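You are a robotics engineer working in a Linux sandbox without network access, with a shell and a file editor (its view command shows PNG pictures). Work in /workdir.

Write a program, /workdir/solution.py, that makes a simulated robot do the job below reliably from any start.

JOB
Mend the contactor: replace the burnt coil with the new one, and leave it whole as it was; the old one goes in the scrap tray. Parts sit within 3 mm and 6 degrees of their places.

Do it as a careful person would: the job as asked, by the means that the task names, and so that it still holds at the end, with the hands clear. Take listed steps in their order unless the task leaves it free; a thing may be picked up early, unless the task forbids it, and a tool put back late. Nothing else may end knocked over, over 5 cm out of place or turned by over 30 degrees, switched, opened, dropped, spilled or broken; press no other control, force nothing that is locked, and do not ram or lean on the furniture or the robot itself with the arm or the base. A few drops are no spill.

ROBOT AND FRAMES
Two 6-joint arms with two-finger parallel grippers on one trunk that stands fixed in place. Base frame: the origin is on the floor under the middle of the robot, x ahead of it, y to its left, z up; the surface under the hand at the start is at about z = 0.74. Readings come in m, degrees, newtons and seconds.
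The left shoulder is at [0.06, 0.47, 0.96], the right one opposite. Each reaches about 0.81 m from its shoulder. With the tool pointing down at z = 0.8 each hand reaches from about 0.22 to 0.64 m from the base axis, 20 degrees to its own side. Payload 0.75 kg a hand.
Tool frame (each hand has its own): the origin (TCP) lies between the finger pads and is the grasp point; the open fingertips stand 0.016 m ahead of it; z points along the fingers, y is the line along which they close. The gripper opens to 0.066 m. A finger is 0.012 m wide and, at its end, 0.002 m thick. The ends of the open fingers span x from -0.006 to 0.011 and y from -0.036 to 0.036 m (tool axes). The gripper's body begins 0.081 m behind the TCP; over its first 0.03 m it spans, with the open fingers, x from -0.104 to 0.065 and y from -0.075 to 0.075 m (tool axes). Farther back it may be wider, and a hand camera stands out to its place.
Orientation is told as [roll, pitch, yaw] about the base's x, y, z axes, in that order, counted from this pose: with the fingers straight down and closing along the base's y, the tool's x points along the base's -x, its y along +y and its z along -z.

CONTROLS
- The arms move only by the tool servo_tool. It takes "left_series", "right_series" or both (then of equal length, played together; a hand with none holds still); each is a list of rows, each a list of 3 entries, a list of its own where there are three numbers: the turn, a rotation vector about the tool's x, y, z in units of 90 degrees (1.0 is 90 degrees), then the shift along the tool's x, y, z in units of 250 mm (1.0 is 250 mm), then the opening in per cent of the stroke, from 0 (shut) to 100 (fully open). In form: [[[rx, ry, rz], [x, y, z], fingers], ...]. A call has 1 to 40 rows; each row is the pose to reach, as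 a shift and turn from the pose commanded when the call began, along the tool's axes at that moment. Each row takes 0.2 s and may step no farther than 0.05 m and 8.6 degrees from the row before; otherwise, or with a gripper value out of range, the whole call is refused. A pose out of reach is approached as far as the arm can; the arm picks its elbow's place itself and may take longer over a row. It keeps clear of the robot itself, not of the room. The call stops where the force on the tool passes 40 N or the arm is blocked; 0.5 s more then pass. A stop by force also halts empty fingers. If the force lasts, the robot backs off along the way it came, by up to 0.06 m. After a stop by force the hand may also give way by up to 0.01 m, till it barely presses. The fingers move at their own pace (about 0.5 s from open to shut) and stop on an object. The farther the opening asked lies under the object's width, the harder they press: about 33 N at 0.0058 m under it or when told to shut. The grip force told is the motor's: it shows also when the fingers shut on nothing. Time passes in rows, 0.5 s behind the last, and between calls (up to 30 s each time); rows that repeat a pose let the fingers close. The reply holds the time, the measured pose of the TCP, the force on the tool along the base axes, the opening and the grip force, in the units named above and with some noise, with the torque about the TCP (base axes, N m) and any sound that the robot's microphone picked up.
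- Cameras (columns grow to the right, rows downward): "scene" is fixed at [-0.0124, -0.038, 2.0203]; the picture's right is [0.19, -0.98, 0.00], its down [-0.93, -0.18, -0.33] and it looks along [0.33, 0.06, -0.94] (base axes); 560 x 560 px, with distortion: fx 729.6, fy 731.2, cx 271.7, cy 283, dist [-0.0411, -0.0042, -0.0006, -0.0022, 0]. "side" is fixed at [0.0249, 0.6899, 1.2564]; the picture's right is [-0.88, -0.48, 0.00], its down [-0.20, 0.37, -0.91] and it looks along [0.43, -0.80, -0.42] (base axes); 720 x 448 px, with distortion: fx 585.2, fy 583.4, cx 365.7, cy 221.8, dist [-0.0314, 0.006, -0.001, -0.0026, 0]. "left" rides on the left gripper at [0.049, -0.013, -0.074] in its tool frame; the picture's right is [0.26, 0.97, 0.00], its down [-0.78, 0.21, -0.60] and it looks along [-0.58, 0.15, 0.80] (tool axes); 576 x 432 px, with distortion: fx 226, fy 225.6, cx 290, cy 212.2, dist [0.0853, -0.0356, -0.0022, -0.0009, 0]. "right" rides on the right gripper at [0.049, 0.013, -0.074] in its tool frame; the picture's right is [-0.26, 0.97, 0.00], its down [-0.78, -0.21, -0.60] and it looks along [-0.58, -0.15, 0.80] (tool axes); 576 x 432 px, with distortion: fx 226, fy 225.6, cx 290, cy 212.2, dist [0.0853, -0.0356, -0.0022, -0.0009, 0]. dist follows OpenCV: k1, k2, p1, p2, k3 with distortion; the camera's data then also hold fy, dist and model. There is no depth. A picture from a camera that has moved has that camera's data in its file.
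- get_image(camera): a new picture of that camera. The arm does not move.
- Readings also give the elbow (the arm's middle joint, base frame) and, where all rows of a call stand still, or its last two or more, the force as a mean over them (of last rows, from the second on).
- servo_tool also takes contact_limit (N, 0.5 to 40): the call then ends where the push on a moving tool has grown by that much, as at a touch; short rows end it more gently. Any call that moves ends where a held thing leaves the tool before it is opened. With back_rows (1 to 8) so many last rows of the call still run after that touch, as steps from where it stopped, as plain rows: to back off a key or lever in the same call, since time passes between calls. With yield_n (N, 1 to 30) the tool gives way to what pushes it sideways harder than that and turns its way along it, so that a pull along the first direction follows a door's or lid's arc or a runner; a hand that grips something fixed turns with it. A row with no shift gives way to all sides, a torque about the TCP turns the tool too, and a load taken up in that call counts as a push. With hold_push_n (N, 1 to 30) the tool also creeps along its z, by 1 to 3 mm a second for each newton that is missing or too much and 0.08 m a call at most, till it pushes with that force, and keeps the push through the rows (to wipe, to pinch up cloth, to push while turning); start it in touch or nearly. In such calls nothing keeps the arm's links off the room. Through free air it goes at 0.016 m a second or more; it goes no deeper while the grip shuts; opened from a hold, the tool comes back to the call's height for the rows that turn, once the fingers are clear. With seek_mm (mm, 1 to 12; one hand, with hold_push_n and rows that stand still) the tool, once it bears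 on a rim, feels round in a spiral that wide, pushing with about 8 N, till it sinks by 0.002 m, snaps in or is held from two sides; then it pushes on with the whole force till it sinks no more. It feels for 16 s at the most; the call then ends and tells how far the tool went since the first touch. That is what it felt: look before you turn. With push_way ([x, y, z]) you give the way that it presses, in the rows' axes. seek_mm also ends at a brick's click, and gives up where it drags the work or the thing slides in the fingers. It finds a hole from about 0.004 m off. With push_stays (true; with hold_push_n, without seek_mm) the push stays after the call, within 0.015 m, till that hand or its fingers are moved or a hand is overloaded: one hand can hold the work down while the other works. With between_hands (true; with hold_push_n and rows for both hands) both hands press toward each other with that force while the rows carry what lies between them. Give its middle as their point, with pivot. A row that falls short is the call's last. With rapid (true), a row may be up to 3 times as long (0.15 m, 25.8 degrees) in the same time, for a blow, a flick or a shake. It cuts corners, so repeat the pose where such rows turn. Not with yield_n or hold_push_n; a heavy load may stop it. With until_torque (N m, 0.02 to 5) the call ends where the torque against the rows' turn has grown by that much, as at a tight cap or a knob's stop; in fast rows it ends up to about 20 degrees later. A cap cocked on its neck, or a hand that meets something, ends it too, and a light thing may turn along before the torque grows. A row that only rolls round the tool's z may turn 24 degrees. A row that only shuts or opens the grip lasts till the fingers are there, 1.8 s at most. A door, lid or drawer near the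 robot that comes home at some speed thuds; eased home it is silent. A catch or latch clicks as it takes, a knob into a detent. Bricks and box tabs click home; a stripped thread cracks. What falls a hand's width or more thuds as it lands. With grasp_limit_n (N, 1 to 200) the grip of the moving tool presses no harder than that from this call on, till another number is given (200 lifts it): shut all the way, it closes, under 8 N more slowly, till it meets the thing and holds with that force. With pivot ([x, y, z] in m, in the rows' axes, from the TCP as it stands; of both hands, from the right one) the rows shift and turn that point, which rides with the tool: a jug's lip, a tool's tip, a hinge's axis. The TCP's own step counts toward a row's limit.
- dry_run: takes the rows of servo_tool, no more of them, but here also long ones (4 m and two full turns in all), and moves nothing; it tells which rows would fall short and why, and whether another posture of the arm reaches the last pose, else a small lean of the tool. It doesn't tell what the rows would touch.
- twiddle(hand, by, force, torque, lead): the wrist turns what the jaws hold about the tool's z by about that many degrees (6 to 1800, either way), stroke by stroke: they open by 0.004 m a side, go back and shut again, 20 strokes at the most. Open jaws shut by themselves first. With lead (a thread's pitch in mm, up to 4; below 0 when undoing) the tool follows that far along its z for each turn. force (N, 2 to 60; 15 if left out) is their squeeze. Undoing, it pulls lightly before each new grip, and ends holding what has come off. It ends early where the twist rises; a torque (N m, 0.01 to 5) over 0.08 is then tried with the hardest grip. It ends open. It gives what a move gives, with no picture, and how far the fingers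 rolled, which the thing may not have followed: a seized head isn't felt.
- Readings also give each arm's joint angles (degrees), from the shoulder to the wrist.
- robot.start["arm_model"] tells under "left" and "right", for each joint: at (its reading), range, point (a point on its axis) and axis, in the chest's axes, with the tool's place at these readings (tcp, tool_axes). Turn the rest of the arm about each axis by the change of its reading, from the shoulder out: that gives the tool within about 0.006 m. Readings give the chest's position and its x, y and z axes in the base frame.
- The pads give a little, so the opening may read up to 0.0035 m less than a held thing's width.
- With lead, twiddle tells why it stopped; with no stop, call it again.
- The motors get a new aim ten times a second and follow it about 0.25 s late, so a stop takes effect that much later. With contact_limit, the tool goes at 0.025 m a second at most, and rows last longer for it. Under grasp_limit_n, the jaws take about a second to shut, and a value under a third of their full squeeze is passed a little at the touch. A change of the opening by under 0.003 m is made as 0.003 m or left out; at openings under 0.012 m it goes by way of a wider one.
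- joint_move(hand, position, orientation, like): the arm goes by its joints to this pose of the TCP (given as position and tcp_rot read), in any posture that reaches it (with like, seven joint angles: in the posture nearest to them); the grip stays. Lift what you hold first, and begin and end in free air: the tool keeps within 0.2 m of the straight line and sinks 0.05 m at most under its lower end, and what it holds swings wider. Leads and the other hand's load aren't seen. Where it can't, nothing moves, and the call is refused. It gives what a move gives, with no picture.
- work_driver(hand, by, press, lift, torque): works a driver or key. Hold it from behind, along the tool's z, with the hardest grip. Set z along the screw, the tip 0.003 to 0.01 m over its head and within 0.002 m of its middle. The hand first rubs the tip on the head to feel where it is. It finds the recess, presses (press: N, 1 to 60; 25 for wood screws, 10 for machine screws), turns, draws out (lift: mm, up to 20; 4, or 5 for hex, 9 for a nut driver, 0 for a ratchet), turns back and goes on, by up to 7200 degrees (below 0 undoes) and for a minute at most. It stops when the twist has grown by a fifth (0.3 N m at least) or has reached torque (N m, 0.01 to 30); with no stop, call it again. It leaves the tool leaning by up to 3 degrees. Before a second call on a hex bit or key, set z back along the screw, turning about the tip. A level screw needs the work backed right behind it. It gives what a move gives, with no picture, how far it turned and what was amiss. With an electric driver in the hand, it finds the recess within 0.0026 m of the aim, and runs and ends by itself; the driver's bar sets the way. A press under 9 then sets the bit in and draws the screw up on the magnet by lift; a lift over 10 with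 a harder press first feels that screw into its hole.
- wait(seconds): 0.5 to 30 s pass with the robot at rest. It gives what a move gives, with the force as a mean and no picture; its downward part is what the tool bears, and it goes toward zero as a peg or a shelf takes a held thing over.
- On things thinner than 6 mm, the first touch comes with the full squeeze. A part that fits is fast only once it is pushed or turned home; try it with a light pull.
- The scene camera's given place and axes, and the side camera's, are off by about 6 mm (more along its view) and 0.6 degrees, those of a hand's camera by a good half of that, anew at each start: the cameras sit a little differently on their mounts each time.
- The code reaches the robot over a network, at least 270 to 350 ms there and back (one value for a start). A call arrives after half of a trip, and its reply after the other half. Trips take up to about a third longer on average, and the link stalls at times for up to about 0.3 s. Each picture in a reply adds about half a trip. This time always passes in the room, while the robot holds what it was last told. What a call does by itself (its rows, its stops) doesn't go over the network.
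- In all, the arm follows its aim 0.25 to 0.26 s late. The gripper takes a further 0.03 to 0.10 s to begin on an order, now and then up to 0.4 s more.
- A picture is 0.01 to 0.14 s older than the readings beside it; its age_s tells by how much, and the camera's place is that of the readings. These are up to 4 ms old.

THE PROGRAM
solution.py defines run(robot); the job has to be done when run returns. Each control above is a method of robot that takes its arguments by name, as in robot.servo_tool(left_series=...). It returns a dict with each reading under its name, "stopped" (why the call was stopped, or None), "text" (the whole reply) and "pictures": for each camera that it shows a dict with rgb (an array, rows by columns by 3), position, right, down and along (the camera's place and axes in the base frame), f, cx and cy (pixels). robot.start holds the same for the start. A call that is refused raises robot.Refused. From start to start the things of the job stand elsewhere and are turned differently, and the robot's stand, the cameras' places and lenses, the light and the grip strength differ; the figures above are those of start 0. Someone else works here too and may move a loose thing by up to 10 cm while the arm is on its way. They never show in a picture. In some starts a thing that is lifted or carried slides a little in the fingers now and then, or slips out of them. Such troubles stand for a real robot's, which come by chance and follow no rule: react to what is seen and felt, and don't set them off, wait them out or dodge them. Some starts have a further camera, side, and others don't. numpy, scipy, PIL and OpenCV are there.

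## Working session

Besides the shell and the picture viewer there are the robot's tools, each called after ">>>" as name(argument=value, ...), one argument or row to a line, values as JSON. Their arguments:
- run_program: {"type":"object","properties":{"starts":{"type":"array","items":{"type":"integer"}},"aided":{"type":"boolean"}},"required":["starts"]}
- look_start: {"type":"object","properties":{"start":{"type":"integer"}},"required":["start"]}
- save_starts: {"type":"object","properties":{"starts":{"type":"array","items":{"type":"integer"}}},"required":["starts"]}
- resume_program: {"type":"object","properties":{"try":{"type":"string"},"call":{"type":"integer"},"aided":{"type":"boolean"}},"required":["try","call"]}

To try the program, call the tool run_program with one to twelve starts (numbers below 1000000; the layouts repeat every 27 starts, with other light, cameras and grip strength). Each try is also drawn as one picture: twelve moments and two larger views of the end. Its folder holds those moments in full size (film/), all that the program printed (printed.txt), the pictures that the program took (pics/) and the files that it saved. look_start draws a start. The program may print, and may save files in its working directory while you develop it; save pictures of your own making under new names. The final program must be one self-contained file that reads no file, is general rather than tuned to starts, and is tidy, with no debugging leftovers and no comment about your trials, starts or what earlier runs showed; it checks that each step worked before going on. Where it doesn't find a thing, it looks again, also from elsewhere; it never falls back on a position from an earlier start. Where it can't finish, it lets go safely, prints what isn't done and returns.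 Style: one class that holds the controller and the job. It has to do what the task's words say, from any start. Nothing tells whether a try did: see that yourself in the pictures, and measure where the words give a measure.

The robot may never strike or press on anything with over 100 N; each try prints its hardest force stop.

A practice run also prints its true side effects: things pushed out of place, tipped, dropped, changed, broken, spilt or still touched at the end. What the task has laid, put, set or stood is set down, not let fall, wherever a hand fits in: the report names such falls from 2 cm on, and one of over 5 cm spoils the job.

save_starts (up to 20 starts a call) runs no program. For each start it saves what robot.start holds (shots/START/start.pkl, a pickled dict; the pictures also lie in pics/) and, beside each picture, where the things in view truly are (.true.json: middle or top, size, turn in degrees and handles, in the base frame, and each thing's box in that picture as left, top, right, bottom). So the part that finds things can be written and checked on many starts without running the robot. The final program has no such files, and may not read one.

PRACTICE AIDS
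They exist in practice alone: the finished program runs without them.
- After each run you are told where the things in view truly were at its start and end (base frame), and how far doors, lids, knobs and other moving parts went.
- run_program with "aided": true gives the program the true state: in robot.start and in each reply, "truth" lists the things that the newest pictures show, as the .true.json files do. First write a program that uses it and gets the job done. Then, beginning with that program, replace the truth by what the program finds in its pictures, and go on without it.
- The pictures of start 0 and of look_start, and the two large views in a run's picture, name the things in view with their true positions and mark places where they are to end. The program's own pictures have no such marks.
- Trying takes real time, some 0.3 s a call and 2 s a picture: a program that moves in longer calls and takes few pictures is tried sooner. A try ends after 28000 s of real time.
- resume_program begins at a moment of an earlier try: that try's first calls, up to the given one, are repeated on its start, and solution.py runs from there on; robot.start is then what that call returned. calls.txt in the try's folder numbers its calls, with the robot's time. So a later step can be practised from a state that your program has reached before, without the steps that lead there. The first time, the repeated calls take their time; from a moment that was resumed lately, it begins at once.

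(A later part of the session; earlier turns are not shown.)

```bash
cd /workdir && cat src/c_hand.py && sed -n 1,330p src/d_job.py
```

```text
# ---------------------------------------------------------------- the hand (tool axes) and the arm

STROKE = 66 * MM
FINGERTIP = np.array([2.5, 0, 18]) * MM
# Lines of the outline of the finger at +y, as its camera sees it, counted from its gripping face.
FINGER_LINES = np.array([[(14.7, 18.6, -19.4), (6.9, 3.0, 18.3)], [(7.3, 0.2, 18.3), (-2.3, 0.1, 18.3)],
                         [(-2.3, 0.1, 18.3), (-25.4, 6.4, -49.4)]]) * MM
FINGER_BLADE = np.array([(7.3, 0, 18.3), (7, 3, 18.3), (-2.3, 0, 18.3), (-28, 7, -58), (21, 31, -50),
                         (18, 5, -40), (-26, 8, -72), (16, 8, -68), (16, 35, -62)]) * MM
FINGER_KNUCKLE = np.array([(x, y, z) for x, z in ((14, -24), (24, -41), (28.5, -49), (27, -56), (10, -60))
                           for y in (4, 36)]) * MM
JOINT_SIGNS = dict(left=(-1, 1, 1, -1, 1, -1), right=(1, 1, 1, 1, 1, 1))
JOINT_ZEROS = (0, -78.69, -11.31, 0, 0, 0)


def both_fingers(points, opening):
    points = points + [0, opening / 2, 0]
    return points * [1, -1, 1], points


def finger_edges(view, opening, correction):
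    counts = (24, 8, 36)
    line = np.vstack([np.linspace(a, b, n + 2)[1:-1] for (a, b), n in zip(FINGER_LINES, counts)])
    ways = np.repeat(FINGER_LINES[:, 1] - FINGER_LINES[:, 0], counts, 0)
    ways = np.vstack([ways * [-1, 1, -1], ways]) / np.tile(norm(ways), 2)[:, None]
    return edges_at(view, apply(correction, np.vstack(both_fingers(line, opening))),
                    ways @ correction[:3, :3].T, *(np.tile(TONES[side], (len(ways), 1)) for side in ("dark", "mat")))


def hand_points(opening):
    """Points on the fingers, the gripper's body and the camera, to be kept off other things."""
    finger = [(x, y, 18 - back) for back in (0, 6, 12, 20, 30, 42, 56, 72)
              for x in (-4 - 0.34 * back, 2.5, 9 + 0.2 * back + 8 * (back > 50))
              for y in (0, 3 + 0.4 * back)]
    palm = [(x, y, -81) for x in (-104, -70, -35, 0, 35, 65) for y in (-75, -38, 0, 38, 75)]
    camera = [(x, y, z) for x, z in ((42, -62), (66, -72)) for y in (-28, 0, 28)]
    return np.vstack(both_fingers(np.array(finger) * MM, opening) + (np.array(palm + camera) * MM,))


def joints_for(arm, tool):
    """Azimuth, shoulder pitch, elbow bend, forearm roll, wrist pitch and tool roll for a pose."""
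    upper, fore, hand = arm.lengths
    wrist = tool[..., :3, 3] - hand * tool[..., :3, 2] - arm.shoulder
    azimuth = np.arctan2(wrist[..., 1], wrist[..., 0])
    bend = np.arccos(np.clip((norm(wrist) ** 2 - upper ** 2 - fore ** 2) / (2 * upper * fore), -1, 1))
    pitch = (-np.arctan2(wrist[..., 2], norm(wrist[..., :2]))
             - np.arctan2(fore * np.sin(bend), upper + fore * np.cos(bend)))
    rest = turn("y", -pitch - bend) @ turn("z", -azimuth) @ tool @ turn("y", -np.pi / 2)
    return np.stack([azimuth, pitch, bend, np.arctan2(rest[..., 1, 0], -rest[..., 2, 0]),
                     np.arccos(np.clip(rest[..., 0, 0], -1, 1)),
                     np.arctan2(rest[..., 0, 1], rest[..., 0, 2])], -1)


def tool_for(arm, joints):
    upper, fore, hand = (shift([length, 0, 0]) for length in arm.lengths)
    q = np.moveaxis(joints, -1, 0)
    return (shift(arm.shoulder) @ turn("z", q[0]) @ turn("y", q[1]) @ upper @ turn("y", q[2]) @ fore
            @ turn("x", q[3]) @ turn("y", q[4]) @ hand @ turn("x", q[5]) @ turn("y", np.pi / 2))


def rates(arm, joints, point=(0, 0, 0)):
    """How the tool turns, and how a point of it moves (rows), with each joint (columns)."""
    tools = tool_for(arm, joints + 1e-4 * np.eye(7, 6, -1)) @ shift(point)
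    return np.hstack([rotvec_of(tools[1:] @ inverse(tools[0])), (tools[1:] - tools[0])[:, :3, 3]]).T / 1e-4


def joints_read(arm, reading):
    """The joint angles of a reading, made finer by the tool's position."""
    told = (np.delete(reading[arm.side + "_joint angles"], 2) * JOINT_SIGNS[arm.side] + JOINT_ZEROS) * DEG
    gap = reading[arm.side + "_position"] - tool_for(arm, told)[:3, 3]
    return told + np.linalg.pinv(rates(arm, told)[3:]) @ gap


def line_between(start, end, stride):
    """Poses in a straight line after start, up to end."""
    twist, way = rotvec_of(end @ inverse(start)), end[:3, 3] - start[:3, 3]
    count = int(max(norm(way) / stride, norm(twist) / (4 * DEG))) + 1
    part = np.arange(1, count + 1)[:, None] / count
    return shift(part * way) @ about(start[:3, 3], part * twist) @ start


# ---------------------------------------------------------------- the table, as a map of heights

CELL = 2 * MM
MAP_ORIGIN, MAP_SHAPE = np.array([0.0, -0.7]), (700, 500)
MAP_POINTS = np.dstack([*np.meshgrid(*(MAP_ORIGIN[i] + CELL * np.arange(MAP_SHAPE[1 - i]) for i in (0, 1))),
                        np.full(MAP_SHAPE, TABLE)])


def look_up(grid, points):
    cells = ((points[..., :2] - MAP_ORIGIN) / CELL).round().astype(int)
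    return grid[np.clip(cells[..., 1], 0, MAP_SHAPE[0] - 1), np.clip(cells[..., 0], 0, MAP_SHAPE[1] - 1)]


def widened(grid, margin):
    return cv2.dilate(grid, disc(round(margin / CELL)))


def distance_from(mask):
    return cv2.distanceTransform((~mask).astype(np.uint8), cv2.DIST_L2, 5) * CELL


def heights_of(name, at):
    grid = np.full(MAP_SHAPE, TABLE, np.float32)
    for box in sorted(apply(at, corners(BODIES[name].low, BODIES[name].high)), key=lambda b: b[:, 2].max()):
        fill_hull(grid, (box[:, :2] - MAP_ORIGIN) / CELL, float(box[:, 2].max()))
    return grid


def clearance(ground, tools, points):
    """How high above the ground the lowest of the points stays, for each pose of the tool."""
    placed = apply(tools, points)
    return (placed[..., 2] - look_up(ground, placed)).min(-1)


def grasps_of(name):
    """Tool poses in a part's frame: closing along any axis that fits, from all round that axis."""
    shape, grasps = BODIES[name], []
    for closing in (turn("z", np.pi / 2), np.eye(4), turn("x", np.pi / 2)):
        if 2 * shape.half @ np.abs(closing[:3, 1]) < STROKE - 8 * MM:
            tools = closing @ np.concatenate([turn("x", side) @ turn("y", np.arange(0, 360, 5) * DEG)
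                                              for side in (0, np.pi)])
            pinch = shape.middle if abs(closing[2, 1]) > 0.5 else shape.pinch * UP
            if name == "cover":  # held near one end and leaning outward, so that the camera sees past it
                tools = tools[tools[:, 2, 0] < 0.05]
                pinch = pinch + np.outer(np.sign(tools[:, 1, 0]), [0, 22 * MM, 0])
            grasps.append(shift(pinch) @ tools @ shift(-FINGERTIP))
    return np.concatenate(grasps)


def width_in(name, grasp):
    return 2 * BODIES[name].half @ np.abs(grasp[:3, 1]).round()


def misfit(name, at, goal):
    """Distance and angle between two poses of a part, like turns left aside."""
    likes = goal @ turn("z", np.arange(BODIES[name].symmetry) * 2 * np.pi / BODIES[name].symmetry)
    return norm(middle_of(name, at) - middle_of(name, goal)), angle_between(at, likes).min()


# ---------------------------------------------------------------- the job

STEPS = (("cover", "aside"), ("carrier", "aside"), ("armature", "aside"), ("burnt coil", "tray"),
         ("new coil", "seat"), ("armature", "seat"), ("carrier", "seat"), ("cover", "seat"))
GOOD_FIT = 0.45
TRUNK = (0.195, 0.11)  # how far ahead, and how high above the table, the hands must keep off the robot
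# A motor leads its joint by the friction, and by a sag that grows with the lever of the hand's
# weight (first row turning down, second row up). A joint at rest sticks, then slips by a least step.
FRICTION = np.array([0.13, 0.35, 0.39, 0.16, 0.22, 0.17]) * DEG
SAG = np.array([[0, 4.0, 0.8, 2.2, 3.6, 0], [0, 0.95, 0.8, 2.2, 3.6, 0]]) * DEG
LEAD_AT_REST = np.array([0, -0.55, -0.31, 0, 0.1, 0]) * DEG
SLIP = np.array([0.14, 0.2, 0.45, 0.2, 0.28, 0.25]) * DEG
JOINT_SETS = np.array(list(np.ndindex((2,) * 6)))[1:]
# Errors of the tool that count alike: about x, y, z and along x, y, z.
LEEWAY = np.array([0.9 * DEG, 0.9 * DEG, 0.6 * DEG, 0.5 * MM, 0.5 * MM, 1.8 * MM])


class Mender:
    """Drives both arms through the job. A step that goes wrong raises RuntimeError and is redone."""

    def __init__(self, robot):
        self.robot, self.reading = robot, robot.start
        self.arms = [self.new_arm(side) for side in ("left", "right")]
        self.things = {}
        self.latched, self.troubled = True, False
        self.mat = np.zeros(MAP_SHAPE, bool)
        self.backdrop = np.full(MAP_SHAPE, TABLE + 0.1, np.float32)

    def new_arm(self, side):
        start = self.robot.start
        model = start["arm_model"][side]
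        chain = np.array([model["point"][1], model["point"][3], model["point"][5], model["tcp"]])
        arm = SimpleNamespace(
            side=side, lengths=norm(np.diff(chain, axis=0)),
            shoulder=start["chest position"] + chain[0] @ np.array(start["chest axes"]),
            trim=np.zeros((2, 6)), parked=False, skew=np.eye(4), offset=np.zeros(3), fixed_at=None,
            mount=None, mount_score=-1.0, opening=STROKE, holds=None, grip=None)
        arm.angles = joints_read(arm, start)
        arm.aim = arm.angles + LEAD_AT_REST
        return arm

    # ------------------------------------------------------------ moving

    def width(self, arm):
        return self.reading[arm.side + "_grip_width"]

    def push(self, arm):
        return self.reading[arm.side + "_wrist_force"][2]

    def tool(self, arm, angles=None):
        """The tool's true pose: that of the joints, corrected by what the camera last saw."""
        read = tool_for(arm, arm.angles if angles is None else angles)
        true = arm.skew @ read
        true[..., :3, 3] = read[..., :3, 3] + arm.offset
        return true

    def set_tool(self, arm, true):
        read = tool_for(arm, arm.angles)
        arm.skew, arm.offset = pose(rotvec_of(true @ inverse(read))), true[:3, 3] - read[:3, 3]
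        arm.fixed_at = arm.angles

    def joints(self, arm, tools):
        """The joint angles at which the tool truly has these poses."""
        read = inverse(arm.skew) @ tools
        read[..., :3, 3] = tools[..., :3, 3] - arm.offset
        return joints_for(arm, read)

    def swung(self, arm, tool, rise):
        """The pose to which the shoulder alone brings the tool when it lifts it by that much."""
        angles = self.joints(arm, tool)
        return self.tool(arm, angles + np.eye(6)[1] * rise / rates(arm, angles)[5, 1])

    def leads(self, arm, angles):
        return np.outer([-1, 1], FRICTION) + SAG * rates(arm, angles)[5] + arm.trim

    def command(self, arm, aims):
        """Send the motors through these joint angles, in rows that servo_tool accepts."""
        path = [arm.aim]
        for aim in aims:
            a, b = tool_for(arm, np.array([path[-1], aim]))
            rows = int(max(norm(b[:3, 3] - a[:3, 3]) / 0.04, angle_between(a, b) / (7 * DEG))) + 1
            path += list(np.linspace(path[-1], aim, rows + 1)[1:])
        for first in range(1, len(path), 40):
            aims = np.array(path[first:first + 40])
            rows = [[(rotvec_of(step) / (np.pi / 2)).tolist(), (step[:3, 3] / 0.25).tolist(),
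                     float(100 * arm.opening / STROKE)]
                    for step in inverse(tool_for(arm, arm.aim)) @ tool_for(arm, aims)]
            self.reading = self.robot.servo_tool(**{arm.side + "_series": rows})
            self.latched |= "snap" in self.reading.get("heard", "")
            arm.angles, arm.aim, arm.parked = joints_read(arm, self.reading), aims[-1], False
            trouble = self.reading["stopped"]
            if trouble:
                arm.aim, arm.trim[:] = arm.angles, 0
            elif "out of reach" in self.reading["text"]:
                trouble = "a pose is out of reach"
                arm.aim = arm.angles + np.clip(arm.aim - arm.angles, *self.leads(arm, arm.angles))
            if arm.holds and self.width(arm) < width_in(arm.holds, inverse(arm.grip)) - 8 * MM:
                name, arm.holds = arm.holds, None
                raise RuntimeError(f"the {name} left the fingers")
            if trouble:
                raise RuntimeError(trouble)

    def follow(self, arm, path, free=True):
        """Move through joint angles with each motor leading, and learn from where the joints stop."""
        there, since, way, aims = arm.angles, arm.angles, np.zeros(6), [arm.aim]
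        for angles in path:
            turning = np.sign(angles - there) * (np.abs(angles - there) > SLIP / 3)
            since = np.where(turning * (turning != way), there, since)
            way, there = np.where(turning, turning, way), np.where(turning, angles, there)
            down, up = self.leads(arm, angles)
            aims.append(np.where(turning, angles + np.where(turning > 0, up, down), aims[-1]))
        self.command(arm, aims[1:])
        asked, short = np.abs(there - since), there - arm.angles
        telling = (asked > 0.9 * SLIP) & (free | (short * way < 0.4 * asked))
        sides = np.array([way < 0, way > 0]) | (asked > 5 * DEG)
        arm.trim += 0.45 * np.clip(short, -DEG, DEG) * telling * sides
        drift = arm.trim.mean(0) - np.clip(arm.trim.mean(0), -0.6 * DEG, 0.6 * DEG)
        arm.aim, arm.trim = arm.aim - drift, np.clip(arm.trim - drift, -1.2 * DEG, 1.2 * DEG)

    def glide(self, arm, goal, stride=10 * MM, free=True):
        self.follow(arm, self.joints(arm, line_between(self.tool(arm), goal, stride)), free)

    def errors(self, arm, goal):
        """What each joint does at the fingertips or the held part, and what is wanted, in leeways."""
        effects = rates(arm, arm.angles, arm.grip[:3, 3] if arm.holds else FINGERTIP) / LEEWAY[:, None]
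        return effects, effects @ (self.joints(arm, goal) - arm.angles)

    def nudge(self, arm, goal, free=True):
        """Make a short move with only those joints that are worth unsticking."""
        effects, wanted = self.errors(arm, goal)
        steps = np.linalg.pinv(effects * JOINT_SETS[:, None]) @ wanted
        steps = JOINT_SETS * np.sign(steps) * np.maximum(np.abs(steps), SLIP)
        reversing = steps * (arm.aim - arm.angles - self.leads(arm, arm.angles).mean(0)) < 0
        scatter = JOINT_SETS * SLIP * norm(effects.T) * np.where(reversing, 0.7, 0.5)
        best = np.argmin(np.hypot(norm(steps @ effects.T - wanted), norm(scatter)))
        self.follow(arm, [arm.angles + steps[best]], free)

    def settle(self, arm, goal, leeways, tries=5):
        """Glide to the goal and nudge the tool until it is within so many leeways."""
        if np.abs(self.errors(arm, goal)[1]).max() > 8:
            self.glide(arm, goal)
        for _ in range(tries):
            if np.abs(self.errors(arm, goal)[1]).max() < leeways:
                return
            self.nudge(arm, goal)

    def descend(self, arm, goal, stride):
        """Go straight down to the goal in short steps; True if something bears the tool up."""
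        height = self.tool(arm)[2, 3] - goal[2, 3]
        for level in np.linspace(height, 0, int(max(height, 0) / stride) + 2)[1:]:
            self.nudge(arm, raised(goal, level), free=False)
            before, height = height, self.tool(arm)[2, 3] - goal[2, 3]
            if self.push(arm) > 13 or height - level > 6 * MM and before - height < 0.4 * stride:
                return True
        return False

    def relax(self, arm):
        """Stop pressing: aim each joint where it stands."""
        self.command(arm, [arm.angles + self.leads(arm, arm.angles).mean(0)])

    def set_fingers(self, arm, opening):
        arm.opening = min(opening, STROKE)
        self.command(arm, [arm.aim] * 2)

    def ground(self, without=None, wide=False):
        """Heights of everything on the table, with a margin that is narrow round the contactor."""
        ground = self.backdrop
        for name, at in self.things.items():
            if name != without:
                margin = 14 if wide else 2 if name == "base" or self.is_seated(name) else 6
                ground = np.maximum(ground, widened(heights_of(name, at), margin * MM))
        return ground

    def travel(self, arm, goal):
        """Go to the goal, or as low over it as is safe, rising no more than the ground demands."""
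        points = hand_points(self.width(arm))
        margin = 18 * MM if arm.fixed_at is not None else 35 * MM
        if arm.holds:
            points, margin = np.vstack([points, apply(arm.grip, BODIES[arm.holds].points[::3])]), 14 * MM
        start = self.tool(arm)
        ends = self.joints(arm, np.array([start, goal]))
        count = int(max(norm(goal[:3, 3] - start[:3, 3]) / 0.025, np.abs(ends[1] - ends[0]).max() / (6 * DEG)))
        part = np.linspace(0, 1, count + 2)[:, None]
        tools = self.tool(arm, ends[0] + part * (ends[1] - ends[0]))
        lift = margin - clearance(self.ground(wide=True), tools, points)
        end = raised(goal, max(lift[-1], 0))
        apart = 0.025 * np.maximum(np.abs(part - part.T) * (count + 1) - 1.5, 0)
        tools = raised(tools, np.maximum((tools[:, 2, 3] + lift - 0.7 * apart).max(1) - tools[:, 2, 3], 0))
        self.follow(arm, self.joints(arm, np.concatenate([
            line_between(start, tools[0], 12 * MM), tools[1:], line_between(tools[-1], end, 15 * MM)])))

    def park(self, arm):
        if not arm.parked:
            self.travel(arm, shift([*arm.shoulder[:2] + [0.27, 0], TABLE + 0.24]) @ turn("y", np.pi))
            arm.parked = True

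    # ------------------------------------------------------------ looking

    def picture(self, camera):
        return self.robot.get_image(camera=camera)["pictures"][camera]

    def calibrate(self, arm, picture):
        """Find where the camera sits on the hand from the outline of the open fingers."""
        view = view_of(picture)
        view.camera = inverse(tool_for(arm, arm.angles)) @ view.camera
        found = best_match(view, [lambda change: finger_edges(view, self.width(arm), change)],
                           spread(view.camera, (0.3, 0.3, 0.3), (2, 2, 4.5)), 24)
        if found.score > arm.mount_score:
            arm.mount, arm.mount_score = inverse(found.correction) @ view.camera, found.score

    def hand_view(self, arm):
        picture = self.picture(arm.side)
        if arm.mount_score < 0.95 and self.width(arm) > 60 * MM:
            self.calibrate(arm, picture)
        tool = self.tool(arm)
        view = view_of(picture, tool @ arm.mount)
        for shape in (FINGER_BLADE, FINGER_KNUCKLE):
            for finger in both_fingers(shape, self.width(arm)):
                fill_hull(view.free, project(view, apply(tool, finger)), 0)
        view.free = cv2.erode(view.free, np.ones((7, 7), np.uint8))
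        return view

    def doubt(self, arm):
        """How unsure the tool's pose is; that grows with the way gone since the camera fixed it."""
        tilt, place = 3.0, 11.0
        if arm.fixed_at is not None:
            gone = np.abs(arm.angles - arm.fixed_at).sum() / DEG
            tilt, place = min(0.5 + 0.025 * gone, 2.5), min(1.2 + 0.07 * gone, 7.0)
        return spread(shift(self.tool(arm)[:3, 3]), [tilt] * 3, [place, place, min(place, 6)])

    def others(self, *names):
        """The poses of all things but these, with what the hands hold."""
        held = {arm.holds: self.tool(arm) @ arm.grip for arm in self.arms if arm.holds}
        return {name: at for name, at in {**self.things, **held}.items() if name not in names}

    def refix(self, arm, view, correction):
        self.set_tool(arm, correction @ self.tool(arm))
        view.camera = correction @ view.camera

    def see_base(self, arm, view, without=None):
        """Fix the tool's pose by the contactor, which stands still."""
        whole = {name: at for name, at in self.things.items()
                 if name == "base" or name != without and self.is_seated(name)}
        twists = self.doubt(arm)
        for scale, tries in ((1, 24), (2, 60)):
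            found = fit(view, [whole], self.others(*whole), twists * scale, tries)
            if found and found.score > GOOD_FIT:
                self.refix(arm, view, inverse(found.correction))
                return
        raise RuntimeError("the contactor is not where it was expected")

    def see_loose(self, arm, view, name):
        """Look for a thing that lies on the table near its known place, and level the tool by it."""
        at = self.things[name]
        doubt = self.doubt(arm)
        if name == "armature":  # too slim to tell the tool's tilt or height
            doubt = doubt * np.array([0.05, 0.05, 1, 1.3, 1.3, 0.25])[:, None]
        twists = np.vstack([doubt, spread(shift(middle_of(name, at)), (0.1, 0.1, 4), (4, 4, 0.1))])
        found = fit(view, [{name: at}], self.others(name), twists, 30)
        if not found or found.score < GOOD_FIT:
            del self.things[name]
            raise RuntimeError(f"the {name} is not where it was expected")
        seen, tool = found.poses[name], self.tool(arm)
        up = at[:3, :3].T @ UP
        correction = about(tool[:3, 3], np.cross(seen[:3, :3] @ up, UP))
        gap = middle_of(name, at) - middle_of(name, correction @ seen)
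        correction = shift(gap if arm.fixed_at is None and norm(gap) < 35 * MM else gap * UP) @ correction
        self.refix(arm, view, correction)
        self.things[name] = correction @ seen

    def see_grip(self, arm, view, margin=0.1):
        """Measure how the held part sits between the fingers; a change has to fit better by the margin."""
        name, tool = arm.holds, self.tool(arm)
        guess, others, hold = [{name: tool @ arm.grip}], self.others(name), tool @ shift([0, 0, 10 * MM])
        fits = [fit(view, guess, others, spread(hold, turns, shifts), tries) for turns, shifts, tries in (
            ((0.1, 0.1, 0.1), (0.1, 0.1, 0.1), 1), ((0.6, 0.8, 0.6), (1.5, 0.8, 1.5), 12),
            ((0.8, 6, 0.8), (5, 0.8, 5), 40))]
        merits = [found.score - cost if found else 0 for found, cost in zip(fits, (0, margin, margin + 0.08))]
        found = fits[np.argmax(merits)]
        if not found or found.score < GOOD_FIT - 0.1:
            raise RuntimeError(f"the {name} can't be made out in the hand")
        arm.grip = inverse(tool) @ found.poses[name]

    def see_seated(self, arm, view, name):
        """Measure where a part lies in or on the contactor, giving its seat the benefit of the doubt."""
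        at, seat, others = self.things[name], self.goals(name, "seat")[0][0], self.others(name)
        fits = [fit(view, [{name: seat}], others, spread(seat, (0.1, 0.1, 0.6), (0.7, 0.7, 0.3)), 6),
                fit(view, [{name: at}], others, spread(at, (4, 3, 1.5), (1.5, 1.5, 4)), 40)]
        found = fits[np.argmax([found.score - cost if found else 0 for found, cost in zip(fits, (0, 0.22))])]
        if not found or found.score < GOOD_FIT - 0.1:
            del self.things[name]
            raise RuntimeError(f"the {name} can't be made out in the contactor")
        self.things[name] = found.poses[name]

    def search(self, view, name, doubt):
        """Look all over a view for a thing; it is noted and True is returned if it is there."""
        shape, others, fits = BODIES[name], self.others(name), []
        yaws = turn("z", np.arange(0, 360 / shape.symmetry, 15) * DEG)
        for place in sightings(view, name, others, 3):
            guesses = [{name: shift(place) @ yaw} for yaw in yaws]
            if name == "base":
                guesses = [dict(guess, cover=raised(guess[name], BODIES["cover"].seat)) for guess in guesses]
            twists = np.vstack([doubt, spread(shift(place), (0.1, 0.1, 5), (9, 9, 0.5))])
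            fits.append(fit(view, guesses, others, twists, 1))
        found = max(filter(None, fits), key=lambda found: found.evidence, default=None)
        if not found or found.score < GOOD_FIT - 0.1:
            return False
        at = found.poses[name]
        self.things[name] = shift([at[0, 3], at[1, 3], TABLE]) @ turn("z", np.arctan2(at[1, 0], at[0, 0]))
        return True

    def scene_view(self):
        for arm in self.arms:
            self.park(arm)
        return view_of(self.picture("scene"))

    def find(self, name):
        if not self.search(self.scene_view(), name, np.zeros((0, 6))):
            raise RuntimeError(f"the {name} was not found")

    def survey(self):
        """Find the things, the free mat, and what rises behind it."""
        for arm in self.arms:
            self.calibrate(arm, self.robot.start["pictures"][arm.side])
        view = self.scene_view()
        for name in ("base", "tray", "new coil"):
            if not self.search(view, name, np.zeros((0, 6))):
                self.find(name)
            if name == "base":
                self.things.update({part: self.seat_of(part) for part, _ in STEPS[:4]})
```

```bash
cd /workdir && sed -n 330,800p src/d_job.py; cat dev/build.sh; cat dev/hook.py
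```

```text
                self.things.update({part: self.seat_of(part) for part, _ in STEPS[:4]})
        on_mat = np.isin(colour_map(view), ("mat", "shade")) | silhouette(view, self.things, 4)
        mat = sample(on_mat.astype(np.uint8), project(view, MAP_POINTS))
        mat = cv2.morphologyEx(mat, cv2.MORPH_CLOSE, np.ones((7, 7), np.uint8))
        regions = cv2.connectedComponents(mat)[1]
        self.mat = regions == look_up(regions, self.things["base"][:3, 3])
        behind = MAP_POINTS[..., 0] > self.things["base"][0, 3]
        rise = 2 * distance_from(self.mat)
        rise = np.where(MAP_POINTS[..., 0] < TRUNK[0], TRUNK[1], np.minimum(rise, np.where(behind, 0.15, 0.015)))
        self.backdrop = (TABLE + rise).astype(np.float32)
        return True

    # ------------------------------------------------------------ planning

    def seat_of(self, name):
        return raised(self.things["base"], BODIES[name].seat)

    def is_seated(self, name):
        distance, angle = misfit(name, self.things[name], self.seat_of(name))
        return name != "base" and distance < 3.2 * MM and angle < 4 * DEG

    def is_at(self, name, where):
        if where == "seat":
            return self.is_seated(name) and (name != "cover" or self.latched)
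        holder = self.things["tray" if where == "tray" else "base"]
        spot = np.abs(apply(inverse(holder), apply(self.things[name], hull_of(name))))
        if where == "tray":
            return spot[:, :2].max() < 53 * MM and spot[:, 2].min() < TRAY_FLOOR + 4 * MM
        return (spot.mean(0)[:2] > BODIES["base"].half[:2]).any()

    def free_spots(self, name, yaws):
        """Poses for a part on the free mat, and a cost for those with little room round them."""
        room = distance_from(~self.mat | (self.ground(name) > TABLE + MM))
        places = MAP_POINTS[::10, ::10][room[::10, ::10] > 40 * MM]
        spots = (shift(places)[:, None] @ yaws).reshape(-1, 4, 4)
        gap = look_up(room, apply(spots, BODIES[name].points[::12])).min(1)
        near = norm(spots[:, :2, 3] - self.things["base"][:2, 3])
        cost = (np.maximum(55 * MM - gap, 0) / (20 * MM)) ** 2 + 3 * near
        return spots[gap > 18 * MM], cost[gap > 18 * MM]

    def goals(self, name, where):
        """Poses in which a part may end up, with their costs."""
        if where == "aside":
            spots, costs = self.free_spots(name, pose(rotvec_of(self.things["base"]))[None])
            return spots, costs + 10 * np.maximum(0.14 - np.abs(spots[:, 1, 3]), 0)  # leaves the middle free
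        if where == "tray":
            yaws = turn("z", np.arange(0, 360, 15) * DEG)
            return raised(self.things["tray"], TRAY_FLOOR) @ yaws, np.zeros(len(yaws))
        likes = self.seat_of(name) @ turn("z", np.arange(BODIES[name].symmetry) * np.pi)
        return likes[[np.argmin(angle_between(self.things[name], likes))]], np.zeros(1)

    def efforts(self, arm, name, places, grasps):
        """The cost of each grasp (columns) on the part at each place (rows); infinite if it fails."""
        tools = places[:, None] @ grasps
        span = norm(tools[..., :3, 3] - arm.offset - arm.lengths[2] * tools[..., :3, 2] - arm.shoulder)
        lean = np.arccos(np.clip(-tools[..., 2, 2], -1, 1))
        able = (span < 0.57) & (span > 0.27) & (lean < 56 * DEG) & (np.abs(tools[..., 2, 1]) < 0.4)
        cost, tools = np.full(able.shape, np.inf), tools[able]
        if able.any():
            angles, points = self.joints(arm, tools) / DEG, hand_points(STROKE)
            limited = (angles[:, 1] > -13) | (angles[:, 4] > 116) | (angles[:, 4] < 20) | (np.abs(angles[:, 5]) > 160)
            blocked = clearance(self.ground(name), tools, points) < 0.5 * MM
            tight = clearance(self.ground(name, wide=True), tools, points) < 0
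            cost[able] = np.where(limited | blocked, np.inf, (lean[able] / (25 * DEG)) ** 2 + tight
                                  + (np.maximum(span[able] - 0.51, 0) / 0.025) ** 3 + (angles[:, 5] / 180) ** 2)
        return cost

    def plan(self, name, where):
        """The arm, grasp and goal of the next move, and whether that goal is only a stop on the way."""
        start, (goals, goal_costs) = self.things[name][None], self.goals(name, where)
        grasps = grasps_of(name)
        grasps = grasps[np.minimum((start @ grasps)[:, 2, 2], grasps[:, 2, 2]) < -0.5]
        picks = [self.efforts(arm, name, start, grasps) for arm in self.arms]
        drops = [self.efforts(arm, name, goals, grasps) + goal_costs[:, None] for arm in self.arms]
        costs, ends, final = np.add(picks, drops), goals, True
        if not costs.size or costs.min() > 7:
            spots, spot_costs = self.free_spots(name, turn("z", np.arange(0, 360, 20) * DEG))
            keep = np.argsort(spot_costs + 20 * np.abs(spots[:, 1, 3]))[:1200]
            stops = np.array([self.efforts(arm, name, spots[keep], grasps) for arm in self.arms])
            onward = (stops + np.min(drops, 1, initial=np.inf)[:, None]).min((0, 2)) + spot_costs[keep] + 3
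            detours = picks + stops + onward[:, None]
            if detours.min(initial=np.inf) < costs.min(initial=np.inf):
                costs, ends, final = detours, spots[keep], False
        if not np.isfinite(costs).any():
            raise RuntimeError(f"there is no way to move the {name}")
        side, end, grasp = np.unravel_index(costs.argmin(), costs.shape)
        return self.arms[side], grasps[grasp], ends[end], final

    # ------------------------------------------------------------ handling

    def see(self, arm, name):
        view = self.hand_view(arm)
        if self.is_seated(name):
            self.see_base(arm, view)
        else:
            self.see_loose(arm, view, name)

    def pick(self, arm, name, grasp):
        planned = self.things[name]
        self.travel(arm, raised(planned @ grasp @ shift([0, 0, -30 * MM]), 30 * MM))
        self.see(arm, name)
        distance, angle = misfit(name, self.things[name], planned)
        if distance > 20 * MM or angle > 12 * DEG:
            raise RuntimeError(f"the {name} has moved")
        for _ in range(3):
            at = self.things[name]
            top = apply(at, hull_of(name))[:, 2].max()
            depth = top - apply(at @ grasp, hand_points(STROKE))[:, 2].min()
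            self.settle(arm, raised(at @ grasp, depth + 7 * MM), 3)
            self.see(arm, name)
            if norm((self.things[name] @ grasp - self.tool(arm))[:2, 3]) < 4 * MM:
                break
        goal = self.things[name] @ grasp
        if self.descend(arm, raised(goal, 1.5 * MM), 6 * MM):
            raise RuntimeError(f"the fingers met something beside the {name}")
        self.settle(arm, goal, 1.5, tries=4)
        self.set_fingers(arm, 0)
        if abs(self.width(arm) - width_in(name, grasp) + 0.7 * MM) > 2.5 * MM:
            raise RuntimeError(f"the fingers missed the {name}")
        arm.holds, arm.grip = name, inverse(self.tool(arm)) @ self.things.pop(name)
        self.latched &= name != "cover"

    def release(self, arm):
        """Let go of a part that rests on something, and rise to where the camera sees it."""
        self.relax(arm)
        name, arm.holds = arm.holds, None
        self.things[name] = self.tool(arm) @ arm.grip
        self.set_fingers(arm, self.width(arm) + 11 * MM)
        self.glide(arm, raised(self.tool(arm), 38 * MM))
        self.set_fingers(arm, STROKE)

    def set_down(self, arm, goal, in_tray):
        name = arm.holds
        self.travel(arm, goal @ inverse(arm.grip))
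        view = self.hand_view(arm)
        self.see_grip(arm, view, 0)
        if in_tray:
            before = self.things["tray"]
            self.see_loose(arm, view, "tray")
            goal = self.things["tray"] @ inverse(before) @ goal
        tool = goal @ inverse(arm.grip)
        self.settle(arm, raised(tool, 8 * MM), 4)
        if not self.descend(arm, raised(tool, -24 * MM), 4 * MM):
            raise RuntimeError(f"nothing bears the {name}")
        self.release(arm)
        self.things[name] = goal
        self.see_loose(arm, self.hand_view(arm), name)

    def line_up(self, arm, seat):
        """Look and correct until the shoulder alone would lower the held part into its guides."""
        name, shape = arm.holds, BODIES[arm.holds]
        foot, rim = hull_of(name)[::2], raised(seat, shape.rim - shape.seat)
        for look in range(5):
            view = self.hand_view(arm)
            self.see_grip(arm, view, 0.1 if name == "armature" else 0)
            self.see_base(arm, view)
            gap = (self.tool(arm) @ arm.grip)[2, 3] - rim[2, 3]
            entry = self.swung(arm, self.tool(arm), -gap)
            miss = apply(inverse(rim) @ entry @ arm.grip, foot) - foot
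            if np.abs(miss[:, :2]).max() < (0.6 + 0.25 * look) * MM and np.ptp(miss[:, 2]) < 3 * MM and gap < 9 * MM:
                break
            hover = gap if 3 * MM < gap < 7 * MM else 5 * MM
            self.settle(arm, self.swung(arm, rim @ inverse(arm.grip), hover), 1.2 if gap < 10 * MM else 2, tries=4)
        gap = (self.tool(arm) @ arm.grip)[2, 3] - rim[2, 3]
        self.follow(arm, [self.joints(arm, self.swung(arm, self.tool(arm), -gap - 4 * MM))], free=False)

    def sink(self, arm, seat):
        """Lower the held part to its seat, circling under light pressure wherever it lands on a rim."""
        shape, tool = BODIES[arm.holds], seat @ inverse(arm.grip)
        height = self.tool(arm)[2, 3] - tool[2, 3]
        landed = height > shape.rim - shape.seat - 2.5 * MM
        for radius in np.array([1.5, 1.8, 2.4, 3]) * MM:
            if landed:
                ring = apply(turn("z", np.arange(12) * np.pi / 6), np.array([[radius, 0, height - 4.5 * MM]]))
                self.follow(arm, self.joints(arm, shift(ring[:, 0]) @ tool), free=False)
            self.descend(arm, raised(tool, -8 * MM), 4.5 * MM)
            height = self.tool(arm)[2, 3] - tool[2, 3]
            landed = height > 3 * MM
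            if not landed:
                break
        return height < 4 * MM

    def insert(self, arm, seat):
        name, shape = arm.holds, BODIES[arm.holds]
        self.glide(arm, raised(self.tool(arm), 20 * MM))
        self.see_grip(arm, self.hand_view(arm), 0)
        self.travel(arm, seat @ inverse(arm.grip))
        for _ in range(3):
            self.line_up(arm, seat)
            if self.sink(arm, seat):
                self.release(arm)
                view = self.hand_view(arm)
                self.see_base(arm, view, without=name)
                self.see_seated(arm, view, name)
                return
            self.relax(arm)
            self.glide(arm, raised(seat @ inverse(arm.grip), shape.rim - shape.seat + 12 * MM), 6 * MM)
        raise RuntimeError(f"the {name} does not go in")

    def press_home(self, arm):
        """Push on the middle of the cover with shut fingers until it snaps in."""
        over = self.tool(arm)
        top = apply(self.things["cover"], 2 * BODIES["cover"].middle[None])
        touching = shift((top - apply(over, FINGERTIP[None]))[0]) @ over
        self.set_fingers(arm, 0)
        self.settle(arm, raised(touching, 7 * MM), 4)
        for depth in np.arange(3, 46, 3) * MM:
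            if not self.latched and self.push(arm) < 31:
                strayed = (self.tool(arm) - touching)[:3, 3] * [1, 1, 0]
                self.glide(arm, shift(-depth * UP - strayed) @ touching, 4 * MM, free=False)
        self.relax(arm)
        self.glide(arm, over)
        self.set_fingers(arm, STROKE)
        if not self.latched:
            raise RuntimeError("the cover does not snap in")

    def recover(self):
        """Get the hands empty and clear after a step that went wrong."""
        for arm in self.arms:
            if arm.parked:
                continue
            self.relax(arm)
            if not arm.holds:
                self.set_fingers(arm, min(self.width(arm) + 11 * MM, STROKE))
            self.glide(arm, raised(self.tool(arm), 30 * MM))
            if arm.holds:
                spots, costs = self.goals(arm.holds, "aside")
                costs = costs + self.efforts(arm, arm.holds, spots, inverse(arm.grip)[None])[:, 0]
                self.set_down(arm, spots[costs.argmin()], False)
            self.set_fingers(arm, STROKE)
        self.troubled = False

    def advance(self, name, where):
        """Make the next move that takes a part toward its place; True once it is seen to be there."""
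        for thing in (name, "tray")[:1 + (where == "tray")]:
            if thing not in self.things:
                self.find(thing)
        if self.is_at(name, where):
            return True
        arm, grasp, goal, final = self.plan(name, where)
        self.park(self.arms[arm is self.arms[0]])
        self.pick(arm, name, grasp)
        if final and where == "seat":
            self.insert(arm, goal)
            if name == "cover" and self.is_seated(name):
                self.press_home(arm)
        else:
            self.set_down(arm, goal, final and where == "tray")
        return False

    def withdraw(self):
        for arm in self.arms:
            self.park(arm)
        return True

    def persist(self, step, *arguments):
        """Repeat a step until it reports success, clearing up after each mishap."""
        for _ in range(10):
            try:
                if self.troubled:
                    self.recover()
                if step(*arguments):
                    return True
            except (RuntimeError, self.robot.Refused) as trouble:
                print(f"Trouble: {trouble}.")
                self.troubled = True
        return False

    def mend(self):
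        steps = list(STEPS)
        if self.persist(self.survey):
            while steps and self.persist(self.advance, *steps[0]):
                del steps[0]
        self.persist(self.withdraw)
        if steps:
            print("Not done:", ", ".join(f"{name} to {where}" for name, where in steps))


def run(robot):
    Mender(robot).mend()
#!/bin/bash
cd /workdir; cat src/a_geometry.py src/b_vision.py src/c_hand.py src/d_job.py > core.py
if [ "$1" = final ]; then cp core.py solution.py; else cat core.py dev/hook.py | sed "s/^VERBOSE = 1/VERBOSE = ${1:-1}/" > solution.py; fi
python3 -m py_compile solution.py && wc -l core.py


# ================================================================= development hooks
import pickle, time, traceback, sys
np.set_printoptions(suppress=True, precision=2, linewidth=200)
VERBOSE = 1
_fit = fit
_state = dict(n=0, robot=None)
def _t(): return _state['m'].reading['time']
def fit(view, guesses, fixed, twists, tries):
    f = _fit(view, guesses, fixed, twists, tries)
    _state['fits'].append(dict(pic=_state['n'] - 1, camera=view.camera.copy(), guesses=guesses, fixed=fixed, twists=twists, tries=tries, free=np.packbits(view.free), found=f and dict(poses=f.poses, score=f.score)))
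    if f:
        n = list(f.poses)[0]; g = guesses[f.index][n]
        print(f'   fit p{_state["n"]-1} {list(f.poses)} s={f.score:.2f} n={f.size:.0f} u={f.surprise:.1f} d={(middle_of(n, f.poses[n]) - middle_of(n, g)) * 1000} r={rotvec_of(f.correction) / DEG}')
    else: print('   fit none', list(guesses[0]))
    return f
class Proxy:
    def __init__(s, robot): s.r = robot; s.start = robot.start; s.Refused = robot.Refused; s.log = []
    def __getattr__(s, name):
        def call(**kw):
            o = getattr(s.r, name)(**kw)
            if name == 'get_image':
                _state['n'] += 1
                q = dict(o); q['pictures'] = {k: dict(p, rgb=None) for k, p in o['pictures'].items()}
                s.log.append((name, kw, q))
                if 'truth' in o: s.truth = o['truth']
            else: s.log.append((name, kw, o))
            return o
        return call
import zlib, base64
def snap(m, what, *a):
    _state['states'][len(m.robot.log)] = (what, a and a[0], zlib.compress(pickle.dumps(dict(arms=[vars(x) for x in m.arms], args=a, rest={k: v for k, v in vars(m).items() if k not in ('robot', 'arms', 'reading')}))))
class Dev(Mender):
    def advance(s, *a): snap(s, 'advance', *a); return Mender.advance(s, *a)
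    def insert(s, arm, *a): snap(s, 'insert', arm.holds, arm.side, *a); return Mender.insert(s, arm, *a)
    def recover(s, *a): snap(s, 'recover'); return Mender.recover(s, *a)
    def follow(s, arm, path, free=True):
        q0 = arm.angles; f0 = arm.trim.copy(); l0 = arm.aim - q0; by = sys._getframe(1).f_code.co_name
        try: Mender.follow(s, arm, path, free)
        finally:
            q1 = arm.angles; qg = path[-1]; e = (s.tool(arm) - s.tool(arm, qg))[:3, 3] * 1000
            _state['moves'].append(dict(side=arm.side, q0=q0, q1=q1, qg=qg, f0=f0, l0=l0, l1=arm.aim - q1, free=free, n=len(path), e=e, F=s.reading[arm.side + '_wrist_force'], by=by, t=_t()))
            if VERBOSE > 1: print(f'     mv t={_t():.0f} {by} n={len(path)} z={(s.tool(arm)[2,3]-TABLE)*1000:.1f} e={e} want={(qg-q0)/DEG} miss={(q1-qg)/DEG} F={s.reading[arm.side+"_wrist_force"]}')
    def command(s, arm, aims):
        try: Mender.command(s, arm, aims)
        finally:
            if s.reading.get('heard') or s.reading['stopped']: print(f'  t={_t():.0f} call {len(s.robot.log)} HEARD {s.reading.get("heard")} STOP {s.reading["stopped"]} F={s.reading[arm.side+"_wrist_force"]} w={s.width(arm)*1000:.1f}')
    def see_grip(s, arm, view, *a):
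        g = arm.grip; Mender.see_grip(s, arm, view, *a); d = (arm.grip - g)[:3, 3] * 1000; r = rotvec_of(arm.grip @ inverse(g)) / DEG
        if norm(d) > 1.5 or norm(r) > 1.5: print(f'  t={_t():.0f} p{_state["n"]-1} grip moved {d} {r}')
    def calibrate(s, arm, picture):
        Mender.calibrate(s, arm, picture)
        if VERBOSE > 1: print('   mount', arm.side, round(arm.mount_score, 2), arm.mount[:3, 3] * 1000)
    def plan(s, name, where):
        arm, g, goal, final = r = Mender.plan(s, name, where)
        a, b = s.things[name] @ g, goal @ g
        d = lambda t: f'{t[:3,3]*1000} lean {np.arcsin(t[2,0])/-DEG:.0f} span {norm(t[:3,3]-arm.lengths[2]*t[:3,2]-arm.shoulder):.3f} roll {s.joints(arm,t)[5]/DEG:.0f}'
        print(f't={_t():.0f} call {len(s.robot.log)} p{_state["n"]} PLAN {name}->{where} {arm.side} final={final} from {d(a)} to {d(b)}')
        return r
    def set_fingers(s, arm, o):
        Mender.set_fingers(s, arm, o)
        if o == 0: print(f'  t={_t():.0f} grip {s.width(arm)*1000:.1f} F={s.reading[arm.side+"_wrist_force"]} skew={rotvec_of(arm.skew)/DEG} off={arm.offset*1000}')
    def line_up(s, arm, seat, *a):
        Mender.line_up(s, arm, seat, *a); m = inverse(seat) @ s.tool(arm) @ arm.grip
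        print(f'  t={_t():.0f} p{_state["n"]-1} entered {m[:3,3]*1000} {rotvec_of(m)/DEG}')
    def descend(s, arm, goal, *a):
        r = Mender.descend(s, arm, goal, *a)
        print(f'  t={_t():.0f} descend touch={r} e={(s.tool(arm)-goal)[:3,3]*1000} F={s.reading[arm.side+"_wrist_force"]}')
        return r
    def sink(s, arm, seat):
        r = Mender.sink(s, arm, seat); m = inverse(seat) @ s.tool(arm) @ arm.grip
        print(f'  t={_t():.0f} sunk {r} {m[:3,3]*1000} {rotvec_of(m)/DEG}'); return r
    def see_seated(s, arm, view, name):
        Mender.see_seated(s, arm, view, name); m = inverse(s.seat_of(name)) @ s.things[name]
        print(f'  t={_t():.0f} SEATED? {name} {m[:3,3]*1000} {rotvec_of(m)/DEG}')
def run(robot):
    p = Proxy(robot); _state.update(n=0, fits=[], moves=[], states={}); m = _state['m'] = Dev(p)
    import io, contextlib; buf = io.StringIO()
    with contextlib.redirect_stdout(buf):
        try: m.mend()
        except Exception: print('CRASH', traceback.format_exc())
        print('END t', _t(), 'calls', len(p.log), 'pics', _state['n'], 'cpu', round(time.process_time()))
    if type(robot).__name__ != 'Offline': open('log.txt', 'w').write(buf.getvalue())
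    print('\n'.join([l[:90] for l in buf.getvalue().split('\n') if l.startswith(('Trouble', 'Not done', 'END', 'CRASH')) or 'snap' in l][-7:]))
    if type(robot).__name__ != 'Offline': pickle.dump(dict(start=robot.start, log=p.log, fits=_state['fits'], moves=_state['moves'], states=_state['states']), open('record.pkl', 'wb'))

def resumed(robot, blob):
    p = Proxy(robot); _state.update(n=0, fits=[], moves=[], states={}); d = pickle.loads(zlib.decompress(base64.b64decode(blob)))
    m = _state['m'] = Dev.__new__(Dev); vars(m).update(d['rest']); m.robot, m.reading = p, robot.start
    m.arms = [SimpleNamespace(**x) for x in d['arms']]
    return m, d['args']
def finish(m):
    print('END t', _t(), 'calls', len(m.robot.log), 'pics', _state['n'], 'cpu', round(time.process_time()))
    pickle.dump(dict(start=m.robot.start, log=m.robot.log, fits=_state['fits'], moves=_state['moves'], states=_state['states']), open('record.pkl', 'wb'))
```

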